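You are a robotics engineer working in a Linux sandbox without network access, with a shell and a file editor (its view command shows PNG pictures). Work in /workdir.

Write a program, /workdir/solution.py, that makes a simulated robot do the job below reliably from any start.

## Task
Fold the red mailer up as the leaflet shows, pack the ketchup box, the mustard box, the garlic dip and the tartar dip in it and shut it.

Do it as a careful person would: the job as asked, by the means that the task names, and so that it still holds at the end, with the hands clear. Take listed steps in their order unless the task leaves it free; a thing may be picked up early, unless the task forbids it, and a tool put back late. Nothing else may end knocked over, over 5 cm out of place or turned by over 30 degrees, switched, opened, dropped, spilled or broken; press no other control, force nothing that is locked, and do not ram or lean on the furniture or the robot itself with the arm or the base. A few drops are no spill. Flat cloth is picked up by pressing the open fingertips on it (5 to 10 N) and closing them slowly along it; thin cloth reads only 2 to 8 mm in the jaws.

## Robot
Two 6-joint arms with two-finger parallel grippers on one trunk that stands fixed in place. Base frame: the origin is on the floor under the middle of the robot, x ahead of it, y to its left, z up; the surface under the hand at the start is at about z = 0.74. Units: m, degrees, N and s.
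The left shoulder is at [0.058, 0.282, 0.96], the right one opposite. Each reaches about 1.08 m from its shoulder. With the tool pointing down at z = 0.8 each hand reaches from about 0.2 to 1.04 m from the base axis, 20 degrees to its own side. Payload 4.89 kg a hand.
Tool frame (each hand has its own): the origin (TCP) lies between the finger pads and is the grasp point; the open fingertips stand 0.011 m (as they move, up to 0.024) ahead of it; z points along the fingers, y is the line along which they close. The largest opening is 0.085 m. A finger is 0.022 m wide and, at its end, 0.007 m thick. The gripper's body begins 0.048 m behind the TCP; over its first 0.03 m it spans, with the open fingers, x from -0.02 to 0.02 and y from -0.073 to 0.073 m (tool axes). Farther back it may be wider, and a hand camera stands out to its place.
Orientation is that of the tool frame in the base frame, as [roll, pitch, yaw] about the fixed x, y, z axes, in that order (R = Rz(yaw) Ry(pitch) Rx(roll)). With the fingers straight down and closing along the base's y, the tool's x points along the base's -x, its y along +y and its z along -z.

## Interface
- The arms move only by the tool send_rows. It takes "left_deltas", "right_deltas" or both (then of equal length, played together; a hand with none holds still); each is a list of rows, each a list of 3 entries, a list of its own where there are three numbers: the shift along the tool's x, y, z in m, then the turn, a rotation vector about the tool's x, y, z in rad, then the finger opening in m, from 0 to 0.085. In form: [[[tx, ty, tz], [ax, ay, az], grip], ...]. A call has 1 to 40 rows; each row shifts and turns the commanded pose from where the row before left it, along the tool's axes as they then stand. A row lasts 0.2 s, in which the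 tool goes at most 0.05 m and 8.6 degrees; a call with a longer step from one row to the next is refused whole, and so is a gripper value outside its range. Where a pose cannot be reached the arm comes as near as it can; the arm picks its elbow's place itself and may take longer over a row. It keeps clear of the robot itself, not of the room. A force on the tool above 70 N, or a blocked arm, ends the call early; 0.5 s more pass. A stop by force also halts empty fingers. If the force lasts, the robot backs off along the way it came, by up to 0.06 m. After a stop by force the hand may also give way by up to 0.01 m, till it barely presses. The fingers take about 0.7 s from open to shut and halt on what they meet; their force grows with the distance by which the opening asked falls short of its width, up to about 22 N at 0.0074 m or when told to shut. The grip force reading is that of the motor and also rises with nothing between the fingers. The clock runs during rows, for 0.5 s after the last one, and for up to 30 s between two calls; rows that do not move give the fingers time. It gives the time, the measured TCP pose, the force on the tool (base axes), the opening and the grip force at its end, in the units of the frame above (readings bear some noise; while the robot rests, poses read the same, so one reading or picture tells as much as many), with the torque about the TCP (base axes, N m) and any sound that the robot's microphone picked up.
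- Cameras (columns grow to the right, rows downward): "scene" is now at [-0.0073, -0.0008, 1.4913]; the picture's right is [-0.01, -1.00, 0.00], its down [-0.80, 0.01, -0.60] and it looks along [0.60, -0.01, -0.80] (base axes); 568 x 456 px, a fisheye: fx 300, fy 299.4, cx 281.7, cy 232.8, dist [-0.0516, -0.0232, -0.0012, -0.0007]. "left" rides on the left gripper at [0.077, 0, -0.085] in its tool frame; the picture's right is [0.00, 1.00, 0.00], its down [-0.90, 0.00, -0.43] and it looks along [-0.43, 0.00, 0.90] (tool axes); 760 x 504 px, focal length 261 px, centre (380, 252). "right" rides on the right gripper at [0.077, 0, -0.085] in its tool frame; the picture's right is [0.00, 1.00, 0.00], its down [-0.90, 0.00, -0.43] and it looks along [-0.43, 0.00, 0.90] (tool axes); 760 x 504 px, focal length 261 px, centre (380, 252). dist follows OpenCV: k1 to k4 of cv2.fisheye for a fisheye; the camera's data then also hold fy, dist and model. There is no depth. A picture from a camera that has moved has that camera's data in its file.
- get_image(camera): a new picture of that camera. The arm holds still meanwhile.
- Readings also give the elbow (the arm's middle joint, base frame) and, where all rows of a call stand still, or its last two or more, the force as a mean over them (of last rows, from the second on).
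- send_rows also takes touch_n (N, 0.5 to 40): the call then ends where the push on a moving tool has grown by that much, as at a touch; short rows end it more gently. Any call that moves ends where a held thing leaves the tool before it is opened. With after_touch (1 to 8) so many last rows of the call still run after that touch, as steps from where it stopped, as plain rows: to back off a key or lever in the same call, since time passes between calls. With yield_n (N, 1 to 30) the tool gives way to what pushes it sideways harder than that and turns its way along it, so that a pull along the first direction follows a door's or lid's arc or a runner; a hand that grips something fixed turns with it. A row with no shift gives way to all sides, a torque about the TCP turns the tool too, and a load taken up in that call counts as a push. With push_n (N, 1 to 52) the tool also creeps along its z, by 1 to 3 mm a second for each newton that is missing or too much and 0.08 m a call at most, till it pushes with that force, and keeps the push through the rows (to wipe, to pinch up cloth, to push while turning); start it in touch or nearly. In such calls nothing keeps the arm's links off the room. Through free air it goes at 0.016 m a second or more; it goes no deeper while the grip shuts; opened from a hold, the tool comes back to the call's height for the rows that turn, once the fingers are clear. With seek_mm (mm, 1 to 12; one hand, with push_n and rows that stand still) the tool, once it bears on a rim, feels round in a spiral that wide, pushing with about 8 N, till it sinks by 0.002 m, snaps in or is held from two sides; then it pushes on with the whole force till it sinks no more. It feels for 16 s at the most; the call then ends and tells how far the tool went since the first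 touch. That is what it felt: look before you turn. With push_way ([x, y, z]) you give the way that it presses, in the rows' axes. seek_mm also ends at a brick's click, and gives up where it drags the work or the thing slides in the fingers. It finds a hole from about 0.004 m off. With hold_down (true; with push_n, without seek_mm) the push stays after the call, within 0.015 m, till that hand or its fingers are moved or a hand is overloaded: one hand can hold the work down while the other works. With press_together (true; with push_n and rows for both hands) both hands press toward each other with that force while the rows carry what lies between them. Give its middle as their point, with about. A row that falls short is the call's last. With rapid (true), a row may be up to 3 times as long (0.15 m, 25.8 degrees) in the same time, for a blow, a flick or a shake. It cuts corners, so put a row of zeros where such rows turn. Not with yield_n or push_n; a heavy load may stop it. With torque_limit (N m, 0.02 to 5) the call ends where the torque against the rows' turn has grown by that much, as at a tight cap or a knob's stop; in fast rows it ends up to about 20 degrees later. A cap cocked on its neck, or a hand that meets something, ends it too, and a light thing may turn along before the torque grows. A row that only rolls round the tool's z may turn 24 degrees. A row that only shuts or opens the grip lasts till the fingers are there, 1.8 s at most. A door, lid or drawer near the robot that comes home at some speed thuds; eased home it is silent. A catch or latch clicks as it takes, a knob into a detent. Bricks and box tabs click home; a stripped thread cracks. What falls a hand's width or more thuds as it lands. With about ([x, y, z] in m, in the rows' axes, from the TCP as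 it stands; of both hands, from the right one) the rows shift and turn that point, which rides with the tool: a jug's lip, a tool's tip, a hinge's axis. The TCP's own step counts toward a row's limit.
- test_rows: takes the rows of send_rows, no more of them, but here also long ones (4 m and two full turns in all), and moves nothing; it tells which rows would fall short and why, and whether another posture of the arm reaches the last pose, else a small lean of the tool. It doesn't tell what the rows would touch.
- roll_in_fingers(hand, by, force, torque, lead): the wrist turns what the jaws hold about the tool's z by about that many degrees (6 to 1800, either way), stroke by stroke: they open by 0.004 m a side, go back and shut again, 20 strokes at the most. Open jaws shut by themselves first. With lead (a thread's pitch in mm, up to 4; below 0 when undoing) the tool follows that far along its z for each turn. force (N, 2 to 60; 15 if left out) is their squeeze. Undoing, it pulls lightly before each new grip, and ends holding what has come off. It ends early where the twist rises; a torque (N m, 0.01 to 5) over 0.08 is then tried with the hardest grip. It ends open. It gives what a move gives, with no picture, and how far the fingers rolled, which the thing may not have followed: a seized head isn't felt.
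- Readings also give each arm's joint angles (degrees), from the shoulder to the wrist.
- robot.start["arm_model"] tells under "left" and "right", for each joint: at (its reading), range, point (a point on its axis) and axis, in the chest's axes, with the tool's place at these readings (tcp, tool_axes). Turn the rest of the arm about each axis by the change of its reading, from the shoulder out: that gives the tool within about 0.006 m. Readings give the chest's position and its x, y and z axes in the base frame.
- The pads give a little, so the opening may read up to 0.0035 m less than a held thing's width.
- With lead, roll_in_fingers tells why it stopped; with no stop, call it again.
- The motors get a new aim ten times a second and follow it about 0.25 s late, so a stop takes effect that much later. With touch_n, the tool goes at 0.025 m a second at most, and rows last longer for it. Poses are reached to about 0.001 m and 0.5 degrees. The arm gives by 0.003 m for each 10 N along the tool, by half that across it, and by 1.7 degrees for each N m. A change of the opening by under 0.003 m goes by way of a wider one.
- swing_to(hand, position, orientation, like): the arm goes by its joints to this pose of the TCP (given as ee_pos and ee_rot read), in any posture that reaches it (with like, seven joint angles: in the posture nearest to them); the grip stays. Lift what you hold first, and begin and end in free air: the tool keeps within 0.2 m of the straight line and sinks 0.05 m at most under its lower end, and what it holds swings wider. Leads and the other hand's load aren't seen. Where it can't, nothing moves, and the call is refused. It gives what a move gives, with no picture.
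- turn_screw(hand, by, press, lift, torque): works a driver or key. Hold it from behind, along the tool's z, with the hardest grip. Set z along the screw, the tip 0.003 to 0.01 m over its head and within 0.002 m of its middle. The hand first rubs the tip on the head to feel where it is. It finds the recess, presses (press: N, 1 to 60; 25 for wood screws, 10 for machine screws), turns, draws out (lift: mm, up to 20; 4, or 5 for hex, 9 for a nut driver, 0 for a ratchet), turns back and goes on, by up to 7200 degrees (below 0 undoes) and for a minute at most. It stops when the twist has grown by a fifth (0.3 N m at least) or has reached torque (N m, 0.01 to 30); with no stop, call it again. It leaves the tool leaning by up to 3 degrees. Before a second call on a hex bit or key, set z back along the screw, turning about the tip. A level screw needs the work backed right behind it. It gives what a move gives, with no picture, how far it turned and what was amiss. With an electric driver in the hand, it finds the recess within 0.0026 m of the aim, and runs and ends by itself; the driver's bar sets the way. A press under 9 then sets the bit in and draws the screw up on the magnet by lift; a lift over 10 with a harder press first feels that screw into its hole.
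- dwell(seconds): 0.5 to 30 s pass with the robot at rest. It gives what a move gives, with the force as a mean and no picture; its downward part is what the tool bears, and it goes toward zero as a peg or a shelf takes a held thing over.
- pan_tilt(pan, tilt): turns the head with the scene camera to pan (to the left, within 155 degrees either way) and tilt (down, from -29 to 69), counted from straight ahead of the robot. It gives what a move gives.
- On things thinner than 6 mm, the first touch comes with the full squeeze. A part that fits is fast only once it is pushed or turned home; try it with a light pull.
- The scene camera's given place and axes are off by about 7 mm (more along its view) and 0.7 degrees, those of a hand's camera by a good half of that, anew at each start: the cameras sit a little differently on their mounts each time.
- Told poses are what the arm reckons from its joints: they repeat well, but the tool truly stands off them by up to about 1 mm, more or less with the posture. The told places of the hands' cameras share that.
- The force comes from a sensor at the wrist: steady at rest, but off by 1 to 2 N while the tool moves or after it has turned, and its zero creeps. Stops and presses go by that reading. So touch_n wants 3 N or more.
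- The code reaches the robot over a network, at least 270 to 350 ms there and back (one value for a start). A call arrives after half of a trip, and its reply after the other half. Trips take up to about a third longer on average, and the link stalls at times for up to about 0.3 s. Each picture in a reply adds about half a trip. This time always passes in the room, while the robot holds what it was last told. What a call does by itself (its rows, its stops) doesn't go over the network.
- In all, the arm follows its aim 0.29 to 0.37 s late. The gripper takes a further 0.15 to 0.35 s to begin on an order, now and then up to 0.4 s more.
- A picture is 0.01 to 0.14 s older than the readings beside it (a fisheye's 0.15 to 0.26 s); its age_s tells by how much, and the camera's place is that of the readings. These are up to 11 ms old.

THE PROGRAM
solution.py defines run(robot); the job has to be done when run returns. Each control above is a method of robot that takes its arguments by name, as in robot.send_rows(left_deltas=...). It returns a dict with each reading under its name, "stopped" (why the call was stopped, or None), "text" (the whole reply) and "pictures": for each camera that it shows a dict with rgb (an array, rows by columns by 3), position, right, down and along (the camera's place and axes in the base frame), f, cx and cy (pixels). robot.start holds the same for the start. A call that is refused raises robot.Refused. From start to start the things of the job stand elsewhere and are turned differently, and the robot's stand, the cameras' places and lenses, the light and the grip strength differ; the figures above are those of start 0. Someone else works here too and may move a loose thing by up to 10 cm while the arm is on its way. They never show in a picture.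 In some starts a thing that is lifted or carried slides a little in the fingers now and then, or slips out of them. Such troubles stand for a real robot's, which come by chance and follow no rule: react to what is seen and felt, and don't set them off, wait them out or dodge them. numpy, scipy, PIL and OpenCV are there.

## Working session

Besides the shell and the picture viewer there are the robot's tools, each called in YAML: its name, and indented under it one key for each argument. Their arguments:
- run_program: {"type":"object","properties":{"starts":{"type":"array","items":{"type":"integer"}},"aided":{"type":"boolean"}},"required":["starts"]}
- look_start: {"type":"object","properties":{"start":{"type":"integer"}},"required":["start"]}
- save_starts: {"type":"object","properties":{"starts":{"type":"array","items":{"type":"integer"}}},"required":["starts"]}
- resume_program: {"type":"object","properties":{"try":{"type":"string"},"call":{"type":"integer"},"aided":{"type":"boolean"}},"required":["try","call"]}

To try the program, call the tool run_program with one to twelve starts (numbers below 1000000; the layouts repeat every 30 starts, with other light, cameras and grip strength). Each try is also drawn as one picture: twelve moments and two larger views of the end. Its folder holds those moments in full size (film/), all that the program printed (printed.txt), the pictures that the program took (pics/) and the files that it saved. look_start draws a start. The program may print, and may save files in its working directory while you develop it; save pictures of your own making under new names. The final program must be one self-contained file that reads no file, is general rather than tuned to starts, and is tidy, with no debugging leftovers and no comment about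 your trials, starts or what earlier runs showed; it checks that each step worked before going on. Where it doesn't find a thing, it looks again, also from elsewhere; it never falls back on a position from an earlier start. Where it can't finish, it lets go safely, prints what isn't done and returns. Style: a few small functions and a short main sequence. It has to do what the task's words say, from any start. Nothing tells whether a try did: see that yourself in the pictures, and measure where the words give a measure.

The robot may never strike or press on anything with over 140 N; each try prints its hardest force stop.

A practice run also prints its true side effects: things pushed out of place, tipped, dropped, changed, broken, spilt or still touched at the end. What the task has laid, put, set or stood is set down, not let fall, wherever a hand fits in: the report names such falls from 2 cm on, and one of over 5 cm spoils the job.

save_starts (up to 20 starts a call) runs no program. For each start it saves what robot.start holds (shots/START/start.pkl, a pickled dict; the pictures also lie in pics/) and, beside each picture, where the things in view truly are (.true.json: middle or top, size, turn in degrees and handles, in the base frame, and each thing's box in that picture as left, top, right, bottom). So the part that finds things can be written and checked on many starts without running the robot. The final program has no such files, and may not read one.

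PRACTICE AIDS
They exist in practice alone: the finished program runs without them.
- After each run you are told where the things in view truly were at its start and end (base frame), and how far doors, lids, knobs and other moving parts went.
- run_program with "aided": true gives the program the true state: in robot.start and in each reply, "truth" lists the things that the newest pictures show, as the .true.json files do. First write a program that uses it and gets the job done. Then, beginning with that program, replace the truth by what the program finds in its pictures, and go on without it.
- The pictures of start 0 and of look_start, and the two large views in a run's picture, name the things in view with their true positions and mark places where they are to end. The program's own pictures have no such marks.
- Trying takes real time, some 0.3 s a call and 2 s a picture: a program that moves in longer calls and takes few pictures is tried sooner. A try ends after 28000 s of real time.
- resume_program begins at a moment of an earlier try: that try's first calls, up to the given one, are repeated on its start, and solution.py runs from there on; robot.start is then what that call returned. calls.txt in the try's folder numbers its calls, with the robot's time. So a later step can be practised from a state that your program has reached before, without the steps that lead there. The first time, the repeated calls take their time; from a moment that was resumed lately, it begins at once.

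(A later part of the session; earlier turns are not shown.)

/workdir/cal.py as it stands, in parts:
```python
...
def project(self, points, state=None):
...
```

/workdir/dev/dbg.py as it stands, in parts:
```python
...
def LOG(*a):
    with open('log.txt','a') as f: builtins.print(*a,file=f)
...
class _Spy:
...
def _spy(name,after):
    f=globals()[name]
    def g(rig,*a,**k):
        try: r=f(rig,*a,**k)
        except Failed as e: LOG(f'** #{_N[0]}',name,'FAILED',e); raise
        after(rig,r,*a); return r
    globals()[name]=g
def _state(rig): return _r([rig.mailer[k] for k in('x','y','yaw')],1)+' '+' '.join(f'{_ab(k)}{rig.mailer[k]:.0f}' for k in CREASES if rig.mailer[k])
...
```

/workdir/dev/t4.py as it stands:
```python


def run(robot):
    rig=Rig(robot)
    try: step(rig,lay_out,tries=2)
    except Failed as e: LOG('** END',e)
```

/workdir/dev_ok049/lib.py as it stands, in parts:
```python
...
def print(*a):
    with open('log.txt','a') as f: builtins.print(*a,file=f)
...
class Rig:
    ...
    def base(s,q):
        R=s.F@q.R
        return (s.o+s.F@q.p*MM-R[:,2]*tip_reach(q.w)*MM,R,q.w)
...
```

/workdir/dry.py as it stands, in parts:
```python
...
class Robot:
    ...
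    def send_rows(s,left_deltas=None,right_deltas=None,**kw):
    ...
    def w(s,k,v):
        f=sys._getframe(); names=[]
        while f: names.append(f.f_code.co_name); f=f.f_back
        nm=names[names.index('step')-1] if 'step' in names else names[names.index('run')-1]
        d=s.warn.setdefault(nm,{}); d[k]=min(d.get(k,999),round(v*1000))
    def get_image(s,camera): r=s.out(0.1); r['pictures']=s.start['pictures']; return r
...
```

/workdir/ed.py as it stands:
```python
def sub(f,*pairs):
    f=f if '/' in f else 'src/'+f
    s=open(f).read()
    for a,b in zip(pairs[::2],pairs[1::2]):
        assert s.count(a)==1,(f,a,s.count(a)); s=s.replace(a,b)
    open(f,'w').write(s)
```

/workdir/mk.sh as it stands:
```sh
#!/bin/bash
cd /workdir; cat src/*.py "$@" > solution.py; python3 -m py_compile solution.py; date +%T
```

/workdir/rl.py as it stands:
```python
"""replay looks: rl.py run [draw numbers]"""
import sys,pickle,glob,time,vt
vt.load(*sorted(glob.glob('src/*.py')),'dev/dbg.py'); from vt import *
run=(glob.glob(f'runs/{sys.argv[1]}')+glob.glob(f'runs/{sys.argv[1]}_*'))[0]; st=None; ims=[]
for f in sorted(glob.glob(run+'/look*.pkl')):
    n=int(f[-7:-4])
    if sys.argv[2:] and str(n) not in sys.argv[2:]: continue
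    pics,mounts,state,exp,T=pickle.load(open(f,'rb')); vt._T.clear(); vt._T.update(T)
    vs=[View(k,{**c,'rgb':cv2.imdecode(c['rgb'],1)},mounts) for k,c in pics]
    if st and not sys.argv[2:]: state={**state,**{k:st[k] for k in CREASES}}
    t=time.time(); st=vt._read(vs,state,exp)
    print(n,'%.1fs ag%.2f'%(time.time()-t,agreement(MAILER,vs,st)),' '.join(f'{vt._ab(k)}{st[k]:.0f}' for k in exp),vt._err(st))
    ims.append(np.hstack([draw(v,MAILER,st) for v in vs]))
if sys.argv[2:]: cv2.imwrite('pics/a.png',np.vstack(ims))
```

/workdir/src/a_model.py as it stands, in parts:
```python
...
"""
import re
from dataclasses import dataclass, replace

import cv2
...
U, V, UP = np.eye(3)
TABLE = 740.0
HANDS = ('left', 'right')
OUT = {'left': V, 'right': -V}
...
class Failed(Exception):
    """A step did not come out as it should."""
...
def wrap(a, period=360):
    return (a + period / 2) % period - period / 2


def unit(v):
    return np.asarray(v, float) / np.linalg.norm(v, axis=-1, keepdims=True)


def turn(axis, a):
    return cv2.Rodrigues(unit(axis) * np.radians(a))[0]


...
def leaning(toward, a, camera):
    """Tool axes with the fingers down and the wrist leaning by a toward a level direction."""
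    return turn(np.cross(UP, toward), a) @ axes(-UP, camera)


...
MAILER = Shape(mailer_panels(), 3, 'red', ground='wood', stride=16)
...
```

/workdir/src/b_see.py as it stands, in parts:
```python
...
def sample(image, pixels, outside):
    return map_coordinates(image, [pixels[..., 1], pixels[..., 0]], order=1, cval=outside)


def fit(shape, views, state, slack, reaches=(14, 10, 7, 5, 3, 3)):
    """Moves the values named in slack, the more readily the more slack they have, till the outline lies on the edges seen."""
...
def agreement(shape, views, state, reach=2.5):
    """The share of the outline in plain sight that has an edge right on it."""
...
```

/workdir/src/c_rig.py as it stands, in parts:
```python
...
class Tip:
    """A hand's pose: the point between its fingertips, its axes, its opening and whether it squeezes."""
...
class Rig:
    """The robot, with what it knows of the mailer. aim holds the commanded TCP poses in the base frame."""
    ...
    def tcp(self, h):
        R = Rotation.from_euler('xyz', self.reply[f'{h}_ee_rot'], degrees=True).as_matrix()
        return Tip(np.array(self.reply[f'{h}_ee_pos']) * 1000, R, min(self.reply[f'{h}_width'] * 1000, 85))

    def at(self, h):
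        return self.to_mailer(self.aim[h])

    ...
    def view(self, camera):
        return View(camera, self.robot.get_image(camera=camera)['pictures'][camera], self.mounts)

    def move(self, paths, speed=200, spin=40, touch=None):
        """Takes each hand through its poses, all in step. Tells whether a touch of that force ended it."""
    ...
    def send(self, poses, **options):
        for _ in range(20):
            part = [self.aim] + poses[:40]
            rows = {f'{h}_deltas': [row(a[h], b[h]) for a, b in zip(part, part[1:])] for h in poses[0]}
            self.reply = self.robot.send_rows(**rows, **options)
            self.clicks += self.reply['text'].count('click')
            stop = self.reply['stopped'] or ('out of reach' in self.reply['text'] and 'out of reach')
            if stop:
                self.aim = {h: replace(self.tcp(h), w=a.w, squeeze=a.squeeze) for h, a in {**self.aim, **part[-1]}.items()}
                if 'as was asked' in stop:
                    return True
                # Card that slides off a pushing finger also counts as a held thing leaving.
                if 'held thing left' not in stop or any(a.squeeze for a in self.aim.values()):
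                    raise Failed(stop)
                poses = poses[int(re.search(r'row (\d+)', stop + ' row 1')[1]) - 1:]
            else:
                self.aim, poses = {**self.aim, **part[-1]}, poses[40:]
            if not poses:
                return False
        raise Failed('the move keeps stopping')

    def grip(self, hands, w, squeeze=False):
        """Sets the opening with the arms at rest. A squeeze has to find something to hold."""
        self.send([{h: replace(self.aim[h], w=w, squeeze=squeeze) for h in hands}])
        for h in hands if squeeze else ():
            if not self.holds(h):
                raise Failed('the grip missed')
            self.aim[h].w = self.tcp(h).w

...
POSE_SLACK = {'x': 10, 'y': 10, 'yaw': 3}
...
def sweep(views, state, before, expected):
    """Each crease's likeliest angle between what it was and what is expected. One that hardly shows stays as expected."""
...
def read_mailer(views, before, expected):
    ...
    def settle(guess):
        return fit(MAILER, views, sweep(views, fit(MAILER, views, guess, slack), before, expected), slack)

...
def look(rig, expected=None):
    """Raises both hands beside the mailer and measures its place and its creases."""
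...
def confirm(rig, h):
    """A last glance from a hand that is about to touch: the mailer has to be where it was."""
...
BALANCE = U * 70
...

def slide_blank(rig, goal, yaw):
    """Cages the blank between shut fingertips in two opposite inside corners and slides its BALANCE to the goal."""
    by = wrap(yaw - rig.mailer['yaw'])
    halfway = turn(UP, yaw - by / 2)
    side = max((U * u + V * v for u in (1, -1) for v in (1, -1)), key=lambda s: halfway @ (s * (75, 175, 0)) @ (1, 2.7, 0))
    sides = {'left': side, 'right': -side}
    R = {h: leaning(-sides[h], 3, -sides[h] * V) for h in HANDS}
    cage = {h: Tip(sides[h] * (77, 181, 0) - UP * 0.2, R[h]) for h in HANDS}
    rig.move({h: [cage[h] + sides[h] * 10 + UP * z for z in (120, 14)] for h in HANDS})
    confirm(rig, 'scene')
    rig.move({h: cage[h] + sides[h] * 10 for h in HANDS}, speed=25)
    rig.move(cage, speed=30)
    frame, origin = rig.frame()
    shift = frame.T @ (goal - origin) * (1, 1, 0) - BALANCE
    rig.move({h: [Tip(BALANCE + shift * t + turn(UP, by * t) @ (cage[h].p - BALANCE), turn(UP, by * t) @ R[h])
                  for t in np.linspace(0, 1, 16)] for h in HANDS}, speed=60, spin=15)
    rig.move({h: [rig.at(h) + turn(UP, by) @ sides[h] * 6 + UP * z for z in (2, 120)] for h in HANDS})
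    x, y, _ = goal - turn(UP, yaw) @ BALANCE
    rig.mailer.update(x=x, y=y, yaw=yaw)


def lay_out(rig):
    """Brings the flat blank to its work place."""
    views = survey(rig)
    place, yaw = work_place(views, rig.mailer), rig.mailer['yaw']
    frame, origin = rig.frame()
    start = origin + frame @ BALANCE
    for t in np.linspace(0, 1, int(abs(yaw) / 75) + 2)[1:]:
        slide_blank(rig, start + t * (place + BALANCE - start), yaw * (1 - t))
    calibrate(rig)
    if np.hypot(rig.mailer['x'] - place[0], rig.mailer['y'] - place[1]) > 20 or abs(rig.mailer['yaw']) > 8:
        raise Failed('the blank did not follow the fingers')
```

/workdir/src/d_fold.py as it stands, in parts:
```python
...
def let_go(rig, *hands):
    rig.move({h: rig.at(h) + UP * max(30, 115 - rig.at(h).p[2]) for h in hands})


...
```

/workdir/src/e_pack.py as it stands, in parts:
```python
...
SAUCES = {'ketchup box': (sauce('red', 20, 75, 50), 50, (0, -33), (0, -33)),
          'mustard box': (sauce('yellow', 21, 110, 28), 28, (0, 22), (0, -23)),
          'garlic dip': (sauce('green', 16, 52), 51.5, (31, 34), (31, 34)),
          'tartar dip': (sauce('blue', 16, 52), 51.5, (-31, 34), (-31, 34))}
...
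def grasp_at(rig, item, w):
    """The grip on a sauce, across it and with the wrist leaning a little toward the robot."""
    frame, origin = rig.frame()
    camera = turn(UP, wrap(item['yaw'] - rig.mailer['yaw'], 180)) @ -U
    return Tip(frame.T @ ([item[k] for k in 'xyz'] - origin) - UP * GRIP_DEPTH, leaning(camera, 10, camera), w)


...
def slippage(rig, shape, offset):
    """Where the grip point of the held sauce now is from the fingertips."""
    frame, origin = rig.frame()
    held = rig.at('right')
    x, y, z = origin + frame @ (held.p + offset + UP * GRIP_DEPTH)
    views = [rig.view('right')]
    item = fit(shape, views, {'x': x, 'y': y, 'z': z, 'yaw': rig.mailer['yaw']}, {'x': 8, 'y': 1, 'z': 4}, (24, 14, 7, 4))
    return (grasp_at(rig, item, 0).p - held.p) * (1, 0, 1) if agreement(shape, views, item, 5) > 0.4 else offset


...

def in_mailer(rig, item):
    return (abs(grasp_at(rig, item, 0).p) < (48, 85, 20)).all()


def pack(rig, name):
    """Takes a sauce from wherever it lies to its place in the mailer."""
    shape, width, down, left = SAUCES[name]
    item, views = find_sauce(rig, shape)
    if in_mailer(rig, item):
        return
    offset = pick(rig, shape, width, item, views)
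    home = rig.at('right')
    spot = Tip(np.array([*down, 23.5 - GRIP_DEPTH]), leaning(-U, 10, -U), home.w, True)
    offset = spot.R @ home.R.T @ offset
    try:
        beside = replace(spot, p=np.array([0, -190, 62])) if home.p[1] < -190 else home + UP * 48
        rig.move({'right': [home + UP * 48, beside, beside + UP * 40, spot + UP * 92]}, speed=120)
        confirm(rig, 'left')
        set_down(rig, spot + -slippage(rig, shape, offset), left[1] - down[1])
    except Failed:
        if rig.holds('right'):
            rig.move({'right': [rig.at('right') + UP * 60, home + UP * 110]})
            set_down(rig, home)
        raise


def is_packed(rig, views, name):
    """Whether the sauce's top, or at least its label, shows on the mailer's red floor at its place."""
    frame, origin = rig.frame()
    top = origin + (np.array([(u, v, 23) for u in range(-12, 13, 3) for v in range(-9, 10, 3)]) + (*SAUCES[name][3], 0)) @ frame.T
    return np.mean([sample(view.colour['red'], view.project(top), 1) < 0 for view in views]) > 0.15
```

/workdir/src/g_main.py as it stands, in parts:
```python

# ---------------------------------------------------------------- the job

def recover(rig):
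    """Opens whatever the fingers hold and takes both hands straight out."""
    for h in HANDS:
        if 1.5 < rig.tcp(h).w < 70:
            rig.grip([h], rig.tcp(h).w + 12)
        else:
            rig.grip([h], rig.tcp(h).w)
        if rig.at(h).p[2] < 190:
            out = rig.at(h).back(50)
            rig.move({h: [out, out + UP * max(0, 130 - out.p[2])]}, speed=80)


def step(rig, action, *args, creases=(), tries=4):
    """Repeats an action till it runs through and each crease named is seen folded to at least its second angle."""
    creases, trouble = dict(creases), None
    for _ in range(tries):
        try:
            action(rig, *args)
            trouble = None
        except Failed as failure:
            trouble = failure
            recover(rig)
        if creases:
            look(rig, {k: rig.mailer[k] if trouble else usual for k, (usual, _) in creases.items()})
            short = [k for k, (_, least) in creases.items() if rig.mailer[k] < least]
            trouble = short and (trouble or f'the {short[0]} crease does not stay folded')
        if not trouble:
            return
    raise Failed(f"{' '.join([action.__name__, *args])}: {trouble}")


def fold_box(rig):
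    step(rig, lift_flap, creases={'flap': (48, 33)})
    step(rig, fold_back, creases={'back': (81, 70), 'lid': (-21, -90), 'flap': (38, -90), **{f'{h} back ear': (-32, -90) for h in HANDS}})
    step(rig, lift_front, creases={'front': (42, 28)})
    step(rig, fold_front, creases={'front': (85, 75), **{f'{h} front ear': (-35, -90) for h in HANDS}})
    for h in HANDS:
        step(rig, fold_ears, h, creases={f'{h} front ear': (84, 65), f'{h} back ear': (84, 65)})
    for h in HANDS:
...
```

```bash
cd /workdir && grep -e '^\*\*' -e '!!' runs/057*/log.txt | cut -c1-200
```

```text
#3 6s trial |l[585,400,0] w0 F[-3,-1,4] !!stopped in row 5 (left hand): the force on the tool passed its limit at 70 N  
** flat ['z0.5 F3', 'STOP', 'z0.6 F5', 'z0.6 F4', 'z0.5 F5']
#9 16s trial |l[566,400,0] w0 F[-1,0,3] !!stopped in row 3 (left hand): the force on the tool passed its limit at 70 N  
#10 18s trial |l[589,427,1] w0 F[-2,0,2] !!stopped in row 5 (left hand): the force on the tool passed its limit at 70 N  
** flat deep ['z0.3 F9', 'STOP', 'STOP', 'z0.6 F8', 'z0.4 F9']
#15 26s trial |l[568,400,1] w4 F[-1,0,0] !!stopped in row 3 (left hand): the force on the tool passed its limit at 70 N  
#16 28s trial |l[605,445,1] w4 F[-2,0,4] !!stopped in row 6 (left hand): the force on the tool passed its limit at 70 N  
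** flat w4 ['z0.4 F4', 'STOP', 'STOP', 'z0.5 F3', 'z0.3 F4']
** flat slow ['z0.6 F5', 'z0.4 F3', 'z0.5 F3', 'z0.3 F3', 'z0.4 F4']
#27 54s trial |l[584,399,1] w0 F[-1,0,2] !!stopped in row 5 (left hand): the force on the tool passed its limit at 70 N  
** lean1 ['z0.7 F4', 'STOP', 'z0.6 F4', 'z0.6 F4', 'z0.7 F4']
** lean10 ['z2.4 F4', 'z2.3 F7', 'z2.3 F4', 'z2.3 F3', 'z2.4 F3']
** lean10v ['z1.3 F3', 'z1.0 F5', 'z1.3 F4', 'z1.1 F4', 'z1.1 F4']
** high ['z1.8 F1', 'z1.4 F1', 'z1.7 F1', 'z1.6 F0', 'z1.6 F0']
** far ['z0.5 F2', 'z0.6 F2', 'z0.4 F1', 'z0.4 F-0', 'z0.4 F0']
** right ['z0.3 F4', 'z0.3 F5', 'z0.4 F4', 'z0.5 F3', 'z0.3 F4']
#62 122s run |r[553,350,99] w0 F[0,0,0] !!right hand out of reach, : row 15 (row 15: joint 3 at its end (1 is at the shoulder); short by 0.013 m and 0.0 degrees) 
```

```bash
cd /workdir
python3 - <<'E'
from ed import sub
s=open('src/c_rig.py').read()
a=s.index('def slide_blank'); b=s.index('def lay_out(')
s=s[:a]+'''def slide_blank(rig, goal, yaw):
    """Cages the blank between shut fingertips in two opposite inside corners and slides its BALANCE to the goal."""
    frame, origin = rig.frame()
    shift, by = frame.T @ (goal - origin) * (1, 1, 0) - BALANCE, wrap(yaw - rig.mailer['yaw'])
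    corner = max((U * u + V * v for u in (82.5, -82.5) for v in (181, -181)), key=lambda c: turn(UP, yaw - by / 2) @ c @ (1, 2.7, 0))
    cage = {h: Tip(corner * OUT[h][1] + UP * 2.2, frame.T @ leaning(OUT[h], -10, OUT[h])) for h in HANDS}
    wide = {h: np.sign(corner) * OUT[h][1] * 9 for h in HANDS}
    rig.move({h: [cage[h] + wide[h] + UP * z for z in (120, 14)] for h in HANDS})
    confirm(rig, 'scene')
    rig.move({h: [cage[h] + wide[h], cage[h]] for h in HANDS}, speed=25)
    rig.move({h: [replace(cage[h], p=BALANCE + shift * t + turn(UP, by * t) @ (cage[h].p - BALANCE))
                  for t in np.linspace(0, 1, 16)] for h in HANDS}, speed=50)
    rig.move({h: [rig.at(h) + turn(UP, by) @ wide[h] + UP * z for z in (4, 120)] for h in HANDS})
    x, y, _ = goal - turn(UP, yaw) @ BALANCE
    rig.mailer.update(x=x, y=y, yaw=yaw)
    rig.mailer = fit(MAILER, [rig.view('scene')], rig.mailer, POSE_SLACK)


'''+s[b:]
open('src/c_rig.py','w').write(s)
sub('c_rig.py',"sweep(views, fit(MAILER, views, guess, slack), before","sweep(views, fit(MAILER, views, guess, slack, (30, 24, 18, 14, 10, 7)), before")
sub('e_pack.py','''    return (grasp_at(rig, item, 0).p - held.p) * (1, 0, 1) if agreement(shape, views, item, 5) > 0.4 else offset''',
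'''    seen = (grasp_at(rig, item, 0).p - held.p) * (1, 0, 1)
    distinct = shape.colour != MAILER.colour and agreement(shape, views, item, 5) > 0.4
    return seen if distinct and np.linalg.norm(seen - offset) > 6 else offset''')
E
python3 rl.py 053_start9;./mk.sh dev/dbg.py dev/t4.py; seq 0 29 | xargs -P 2 -n 15 python3 dry2.py 2>&1 | grep -B1 lay_out| cut -c1-200
```

```text
46 0.3s ag0.94 TF53 err[1.3,1.4,-0.1] TF+6
66 0.5s ag0.92 BW77 L-14 TF38 LBE-23 RBE-23 err[1.4,0.5,0.0] 
82 0.4s ag0.92 FW44 err[0.8,1.1,0.5] 
96 0.5s ag0.86 FW87 LFE-37 RFE-38 err[0.2,0.8,0.3] FW+4 L+3
112 0.5s ag0.79 LFE84 LBE85 err[1.7,1.0,0.4] FW+4
128 0.5s ag0.90 RFE84 RBE84 err[0.5,0.6,-0.4] BW+3 L-3
140 0.5s ag0.90 RFE84 RBE85 err[0.5,0.8,-0.4] RFE-3
156 0.5s ag0.89 LIW35 err[0.4,0.4,0.6] RFE-3
168 0.6s ag0.82 LOW43 LIW29 err[0.6,0.5,-0.4] LOW+7 LIW-8 RFE-3 RBE+3
193 0.7s ag0.91 LOW90 LWT80 LIW100 FW88 BW84 err[0.8,1.3,0.5] FW+3 LFE-6 LBE-5 LWT-3 LIW+4 RFE-3 RBE+3
208 0.6s ag0.87 RIW34 err[1.5,1.0,0.3] FW+3 LFE-5 LBE-5 LWT-3 LIW+4 RFE-3 RBE+4 ROW-5
220 0.6s ag0.84 ROW37 RIW38 err[0.7,1.1,0.3] FW+4 LFE-5 LBE-5 LWT-3 LIW+4 RFE-3 RBE+3
244 0.8s ag0.87 ROW89 RWT80 RIW100 FW90 BW84 err[1.1,1.2,-0.0] FW+4 LFE-5 LBE-5 LWT-3 LIW+4 RFE-5 RBE-3
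266 0.6s ag0.85  err[1.2,1.3,-0.0] FW+5 LFE-5 LBE-5 LWT-3 LIW+4 RFE-5 RBE-3
287 0.6s ag0.88  err[1.6,1.6,0.0] FW+5 LFE-5 LBE-5 LWT-3 LIW+4 RFE-5 RBE-4
318 0.6s ag0.90  err[1.6,1.7,0.1] FW+5 LFE-4 LBE-5 LWT-3 LIW+4 RFE-4 RBE-4
339 0.6s ag0.87  err[1.4,1.4,0.1] FW+6 LFE-4 LBE-5 LWT-3 LIW+4 RFE-4 RBE-4
358 2.4s ag0.98 L59 BW85 LLW88 RLW88 err[-0.6,0.5,0.3] FW+5 LFE-4 LBE-5 LWT-3 LIW+4 RFE-4 RBE-5
01:18:15
13 ['[497.7,199.0,142.6]'] calls 25 t 54 []
     lay_out {'r.leaf': 6, 'r.trunk': -3, 'arms': -19}
--
23 ['[422.8,253.9,13.6]'] calls 20 t 36 []
     lay_out {'r.leaf': 30}
--
26 ['[355.9,229.9,-4.5]'] calls 20 t 36 []
     lay_out {'r.trunk': -6}
--
28 ['[569.8,299.7,117.7]'] calls 25 t 54 []
     lay_out {'arms': -37}
```

```bash
cd /workdir && python3 - <<'E'
from ed import sub
sub('c_rig.py',"    cage = {h: Tip(corner * OUT[h][1] + UP * 2.2, frame.T @ leaning(OUT[h], -10, OUT[h])) for h in HANDS}\n",
"""    apart = {h: turn(UP, by / 2) @ unit(corner) * OUT[h][1] for h in HANDS}
    cage = {h: Tip(corner * OUT[h][1] + UP * 2.2, leaning(apart[h], -10, apart[h])) for h in HANDS}
""")
s=open('dry.py').read()
s=s.replace("        d=s.warn.setdefault","        nm=names[names.index('lay_out')-1]+' lay_out' if nm=='lay_out' else nm\n        d=s.warn.setdefault"); open('dry.py','w').write(s)
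E
./mk.sh dev/dbg.py dev/t4.py; seq 0 29 | xargs -P 2 -n 15 python3 dry2.py 2>&1 | grep -B1 lay_out| cut -c1-200
```

```text
01:19:10
13 ['[497.7,199.0,142.6]'] calls 25 t 56 []
     survey lay_out {'r.leaf': 6}
     slide_blank lay_out {'arms': -19}
--
23 ['[422.8,253.9,13.6]'] calls 20 t 37 []
     survey lay_out {'r.leaf': 30}
--
28 ['[569.8,299.7,117.7]'] calls 25 t 55 []
     slide_blank lay_out {'arms': -52}
```

```bash
cd /workdir && python3 - <<'E'
from ed import sub
sub('c_rig.py',"@ c @ (1, 2.7, 0))","@ c @ (1, 6, 0))","int(abs(yaw) / 75)","int(abs(yaw) / 56)")
E
./mk.sh dev/dbg.py dev/t4.py; seq 0 29 | xargs -P 2 -n 15 python3 dry2.py 2>&1 | grep -B1 lay_out| cut -c1-200
```

```text
01:19:57
13 ['[497.7,199.0,142.6]'] calls 30 t 70 []
     survey lay_out {'r.leaf': 6}
     slide_blank lay_out {'arms': -3, 'r.leaf': 30}
--
23 ['[422.8,253.9,13.6]'] calls 20 t 37 []
     survey lay_out {'r.leaf': 30}
--
28 ['[569.8,299.7,117.7]'] calls 30 t 67 []
     slide_blank lay_out {'arms': -26}
```

```bash
cd /workdir && python3 - <<'E'
from ed import sub
s=open('src/e_pack.py').read()
a=s.index('def in_mailer'); b=s.index('def pack(')
s=s[:a]+s[b:]
s=s[:s.index('def is_packed')]+'''def is_packed(rig, name):
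    """Whether the sauce shows on the mailer's floor: by its colour, or by its label if it is red itself."""
    views, colour = look(rig), SAUCES[name][0].colour
    frame, origin = rig.frame()
    floor = origin + np.array([(u, v, 23) for u in range(-54, 58, 2) for v in range(-92, 93, 2)]) @ frame.T
    maps = [-view.colour[colour] if colour == MAILER.colour else view.colour[colour] for view in views]
    return max(np.mean(sample(m, view.project(floor), -1) > 0) for view, m in zip(views, maps)) > 0.012
'''
open('src/e_pack.py','w').write(s)
sub('e_pack.py',"    if in_mailer(rig, item):\n        return\n","")
sub('c_rig.py',"""            self.reply = self.robot.send_rows(**rows, **options)
""","""            try:
                self.reply = self.robot.send_rows(**rows, **options)
            except self.robot.Refused as refusal:
                raise Failed(refusal) from None
""")
open('src/g_main.py','w').write('''

# ---------------------------------------------------------------- the job

TRIES = 4


def recover(rig):
    """Opens whatever the fingers hold and takes both hands straight out."""
    for h in HANDS:
        w = rig.tcp(h).w
        with suppress(Failed):
            rig.grip([h], w + 12 if 1.5 < w < 70 else w)
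        if rig.at(h).p[2] < 190:
            with suppress(Failed):
                rig.move({h: rig.at(h).back(50)}, speed=80)
            with suppress(Failed):
                let_go(rig, h)


def persist(rig, action, *args, worked=None):
    """Repeats an action till a look shows that it worked or, with no such check, till it runs through."""
    for _ in range(TRIES):
        trouble = None
        try:
            action(rig, *args)
        except Failed as failure:
            trouble = failure
            recover(rig)
        if worked() if worked else not trouble:
            return
    raise Failed(f"{' '.join([action.__name__, *args])}: {trouble or 'it does not stay'}")


def fold(rig, action, *args, usual, least):
    """A folding step: the angles at which it usually leaves the creases, and the least that will do."""
    def worked():
        look(rig, usual)
        return all(rig.mailer[k] >= a for k, a in least.items())

    persist(rig, action, *args, worked=worked)


def both(name, angle):
    return {f'{h} {name}': angle for h in HANDS}


def fold_box(rig):
    persist(rig, lay_out)
    fold(rig, lift_flap, usual={'flap': 48}, least={'flap': 33})
    fold(rig, fold_back, usual={'back': 79, 'lid': -18, 'flap': 38, **both('back ear', -27)}, least={'back': 70})
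    fold(rig, lift_front, usual={'front': 42}, least={'front': 28})
    fold(rig, fold_front, usual={'front': 85, **both('front ear', -35)}, least={'front': 75})
    for h, front, back in (('left', 83, 73), ('right', 78, 62)):
        ears = [f'{h} front ear', f'{h} back ear']
        fold(rig, fold_ears, h, usual={**dict.fromkeys(ears, 84), 'front': front, 'back': back}, least=dict.fromkeys(ears, 65))
    for h in HANDS:
        outer, top, inner = f'{h} outer', f'{h} top', f'{h} inner'
        fold(rig, lift_inner, h, usual={inner: 38}, least={inner: 25})
        fold(rig, raise_outer, h, usual={outer: 39, inner: 34}, least={outer: 27})
        fold(rig, roll_side, h, usual={outer: 90, top: 81, inner: 99, 'front': 85, 'back': 84}, least={outer: 83})


def pack_sauces(rig):
    for name in SAUCES:
        persist(rig, pack, name, worked=lambda: is_packed(rig, name))


def shut_box(rig):
    fold(rig, fold_wings, usual={'lid': 56, 'back': 86, **both('wing', 88)}, least={'lid': 35, **both('wing', 75)})
    fold(rig, shut_lid, usual={'lid': 95, 'flap': 85}, least={'lid': 88, 'flap': 70})


def run(robot):
    rig = Rig(robot)
    to_do = {'folding the mailer up': fold_box, 'packing the sauces': pack_sauces, 'shutting the mailer': shut_box}
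    try:
        for name, stage in list(to_do.items()):
            stage(rig)
            del to_do[name]
        print('The mailer is folded, packed and shut.')
    except Failed as failure:
        recover(rig)
        print(f"Not done: {', '.join(to_do)} ({failure}).")
''')
sub('a_model.py',"import re\n","import re\nfrom contextlib import suppress\n")
open('dev/t1.py','w').write('TRIES=3\n')
open('dev/t3.py','w').write('''
def fold_box(rig): persist(rig,lay_out)
def shut_box(rig): pass
''')
open('dev/t4.py','w').write('''
def fold_box(rig): persist(rig,lay_out)
def shut_box(rig): pass
pack_sauces=shut_box
''')
open('dev/t2.py','w').write('def pack_sauces(rig): pass\n')
open('dev/dbg.py','a').write("_spy('is_packed',lambda rig,r,n:LOG('packed',r,n))\nfor _n in 'lay_out lift_flap fold_back lift_front fold_front fold_ears lift_inner raise_outer roll_side fold_wings shut_lid'.split(): _spy(_n,lambda *a:None)\n")
sub('dev/dbg.py',"    globals()[name]=g","    g.__name__=name; globals()[name]=g")
E
cat > sm.sh <<'E'
#!/bin/bash
# summary of a batch: sm.sh 058
cd /workdir; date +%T; for d in runs/$1_*; do echo "== $d looks $(grep -c '^@@ #' $d/log.txt) $(tail -1 $d/printed.txt | cut -c1-200)"; grep -e '!!' -e '^\*\*' -e 'packed F' $d/log.txt | grep -v -e 'heard: click, click' | cut -c1-230 | head -${2:-12}; done
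E
chmod +x sm.sh; ./mk.sh dev/dbg.py dev/t1.py
```

```text
01:21:00
```

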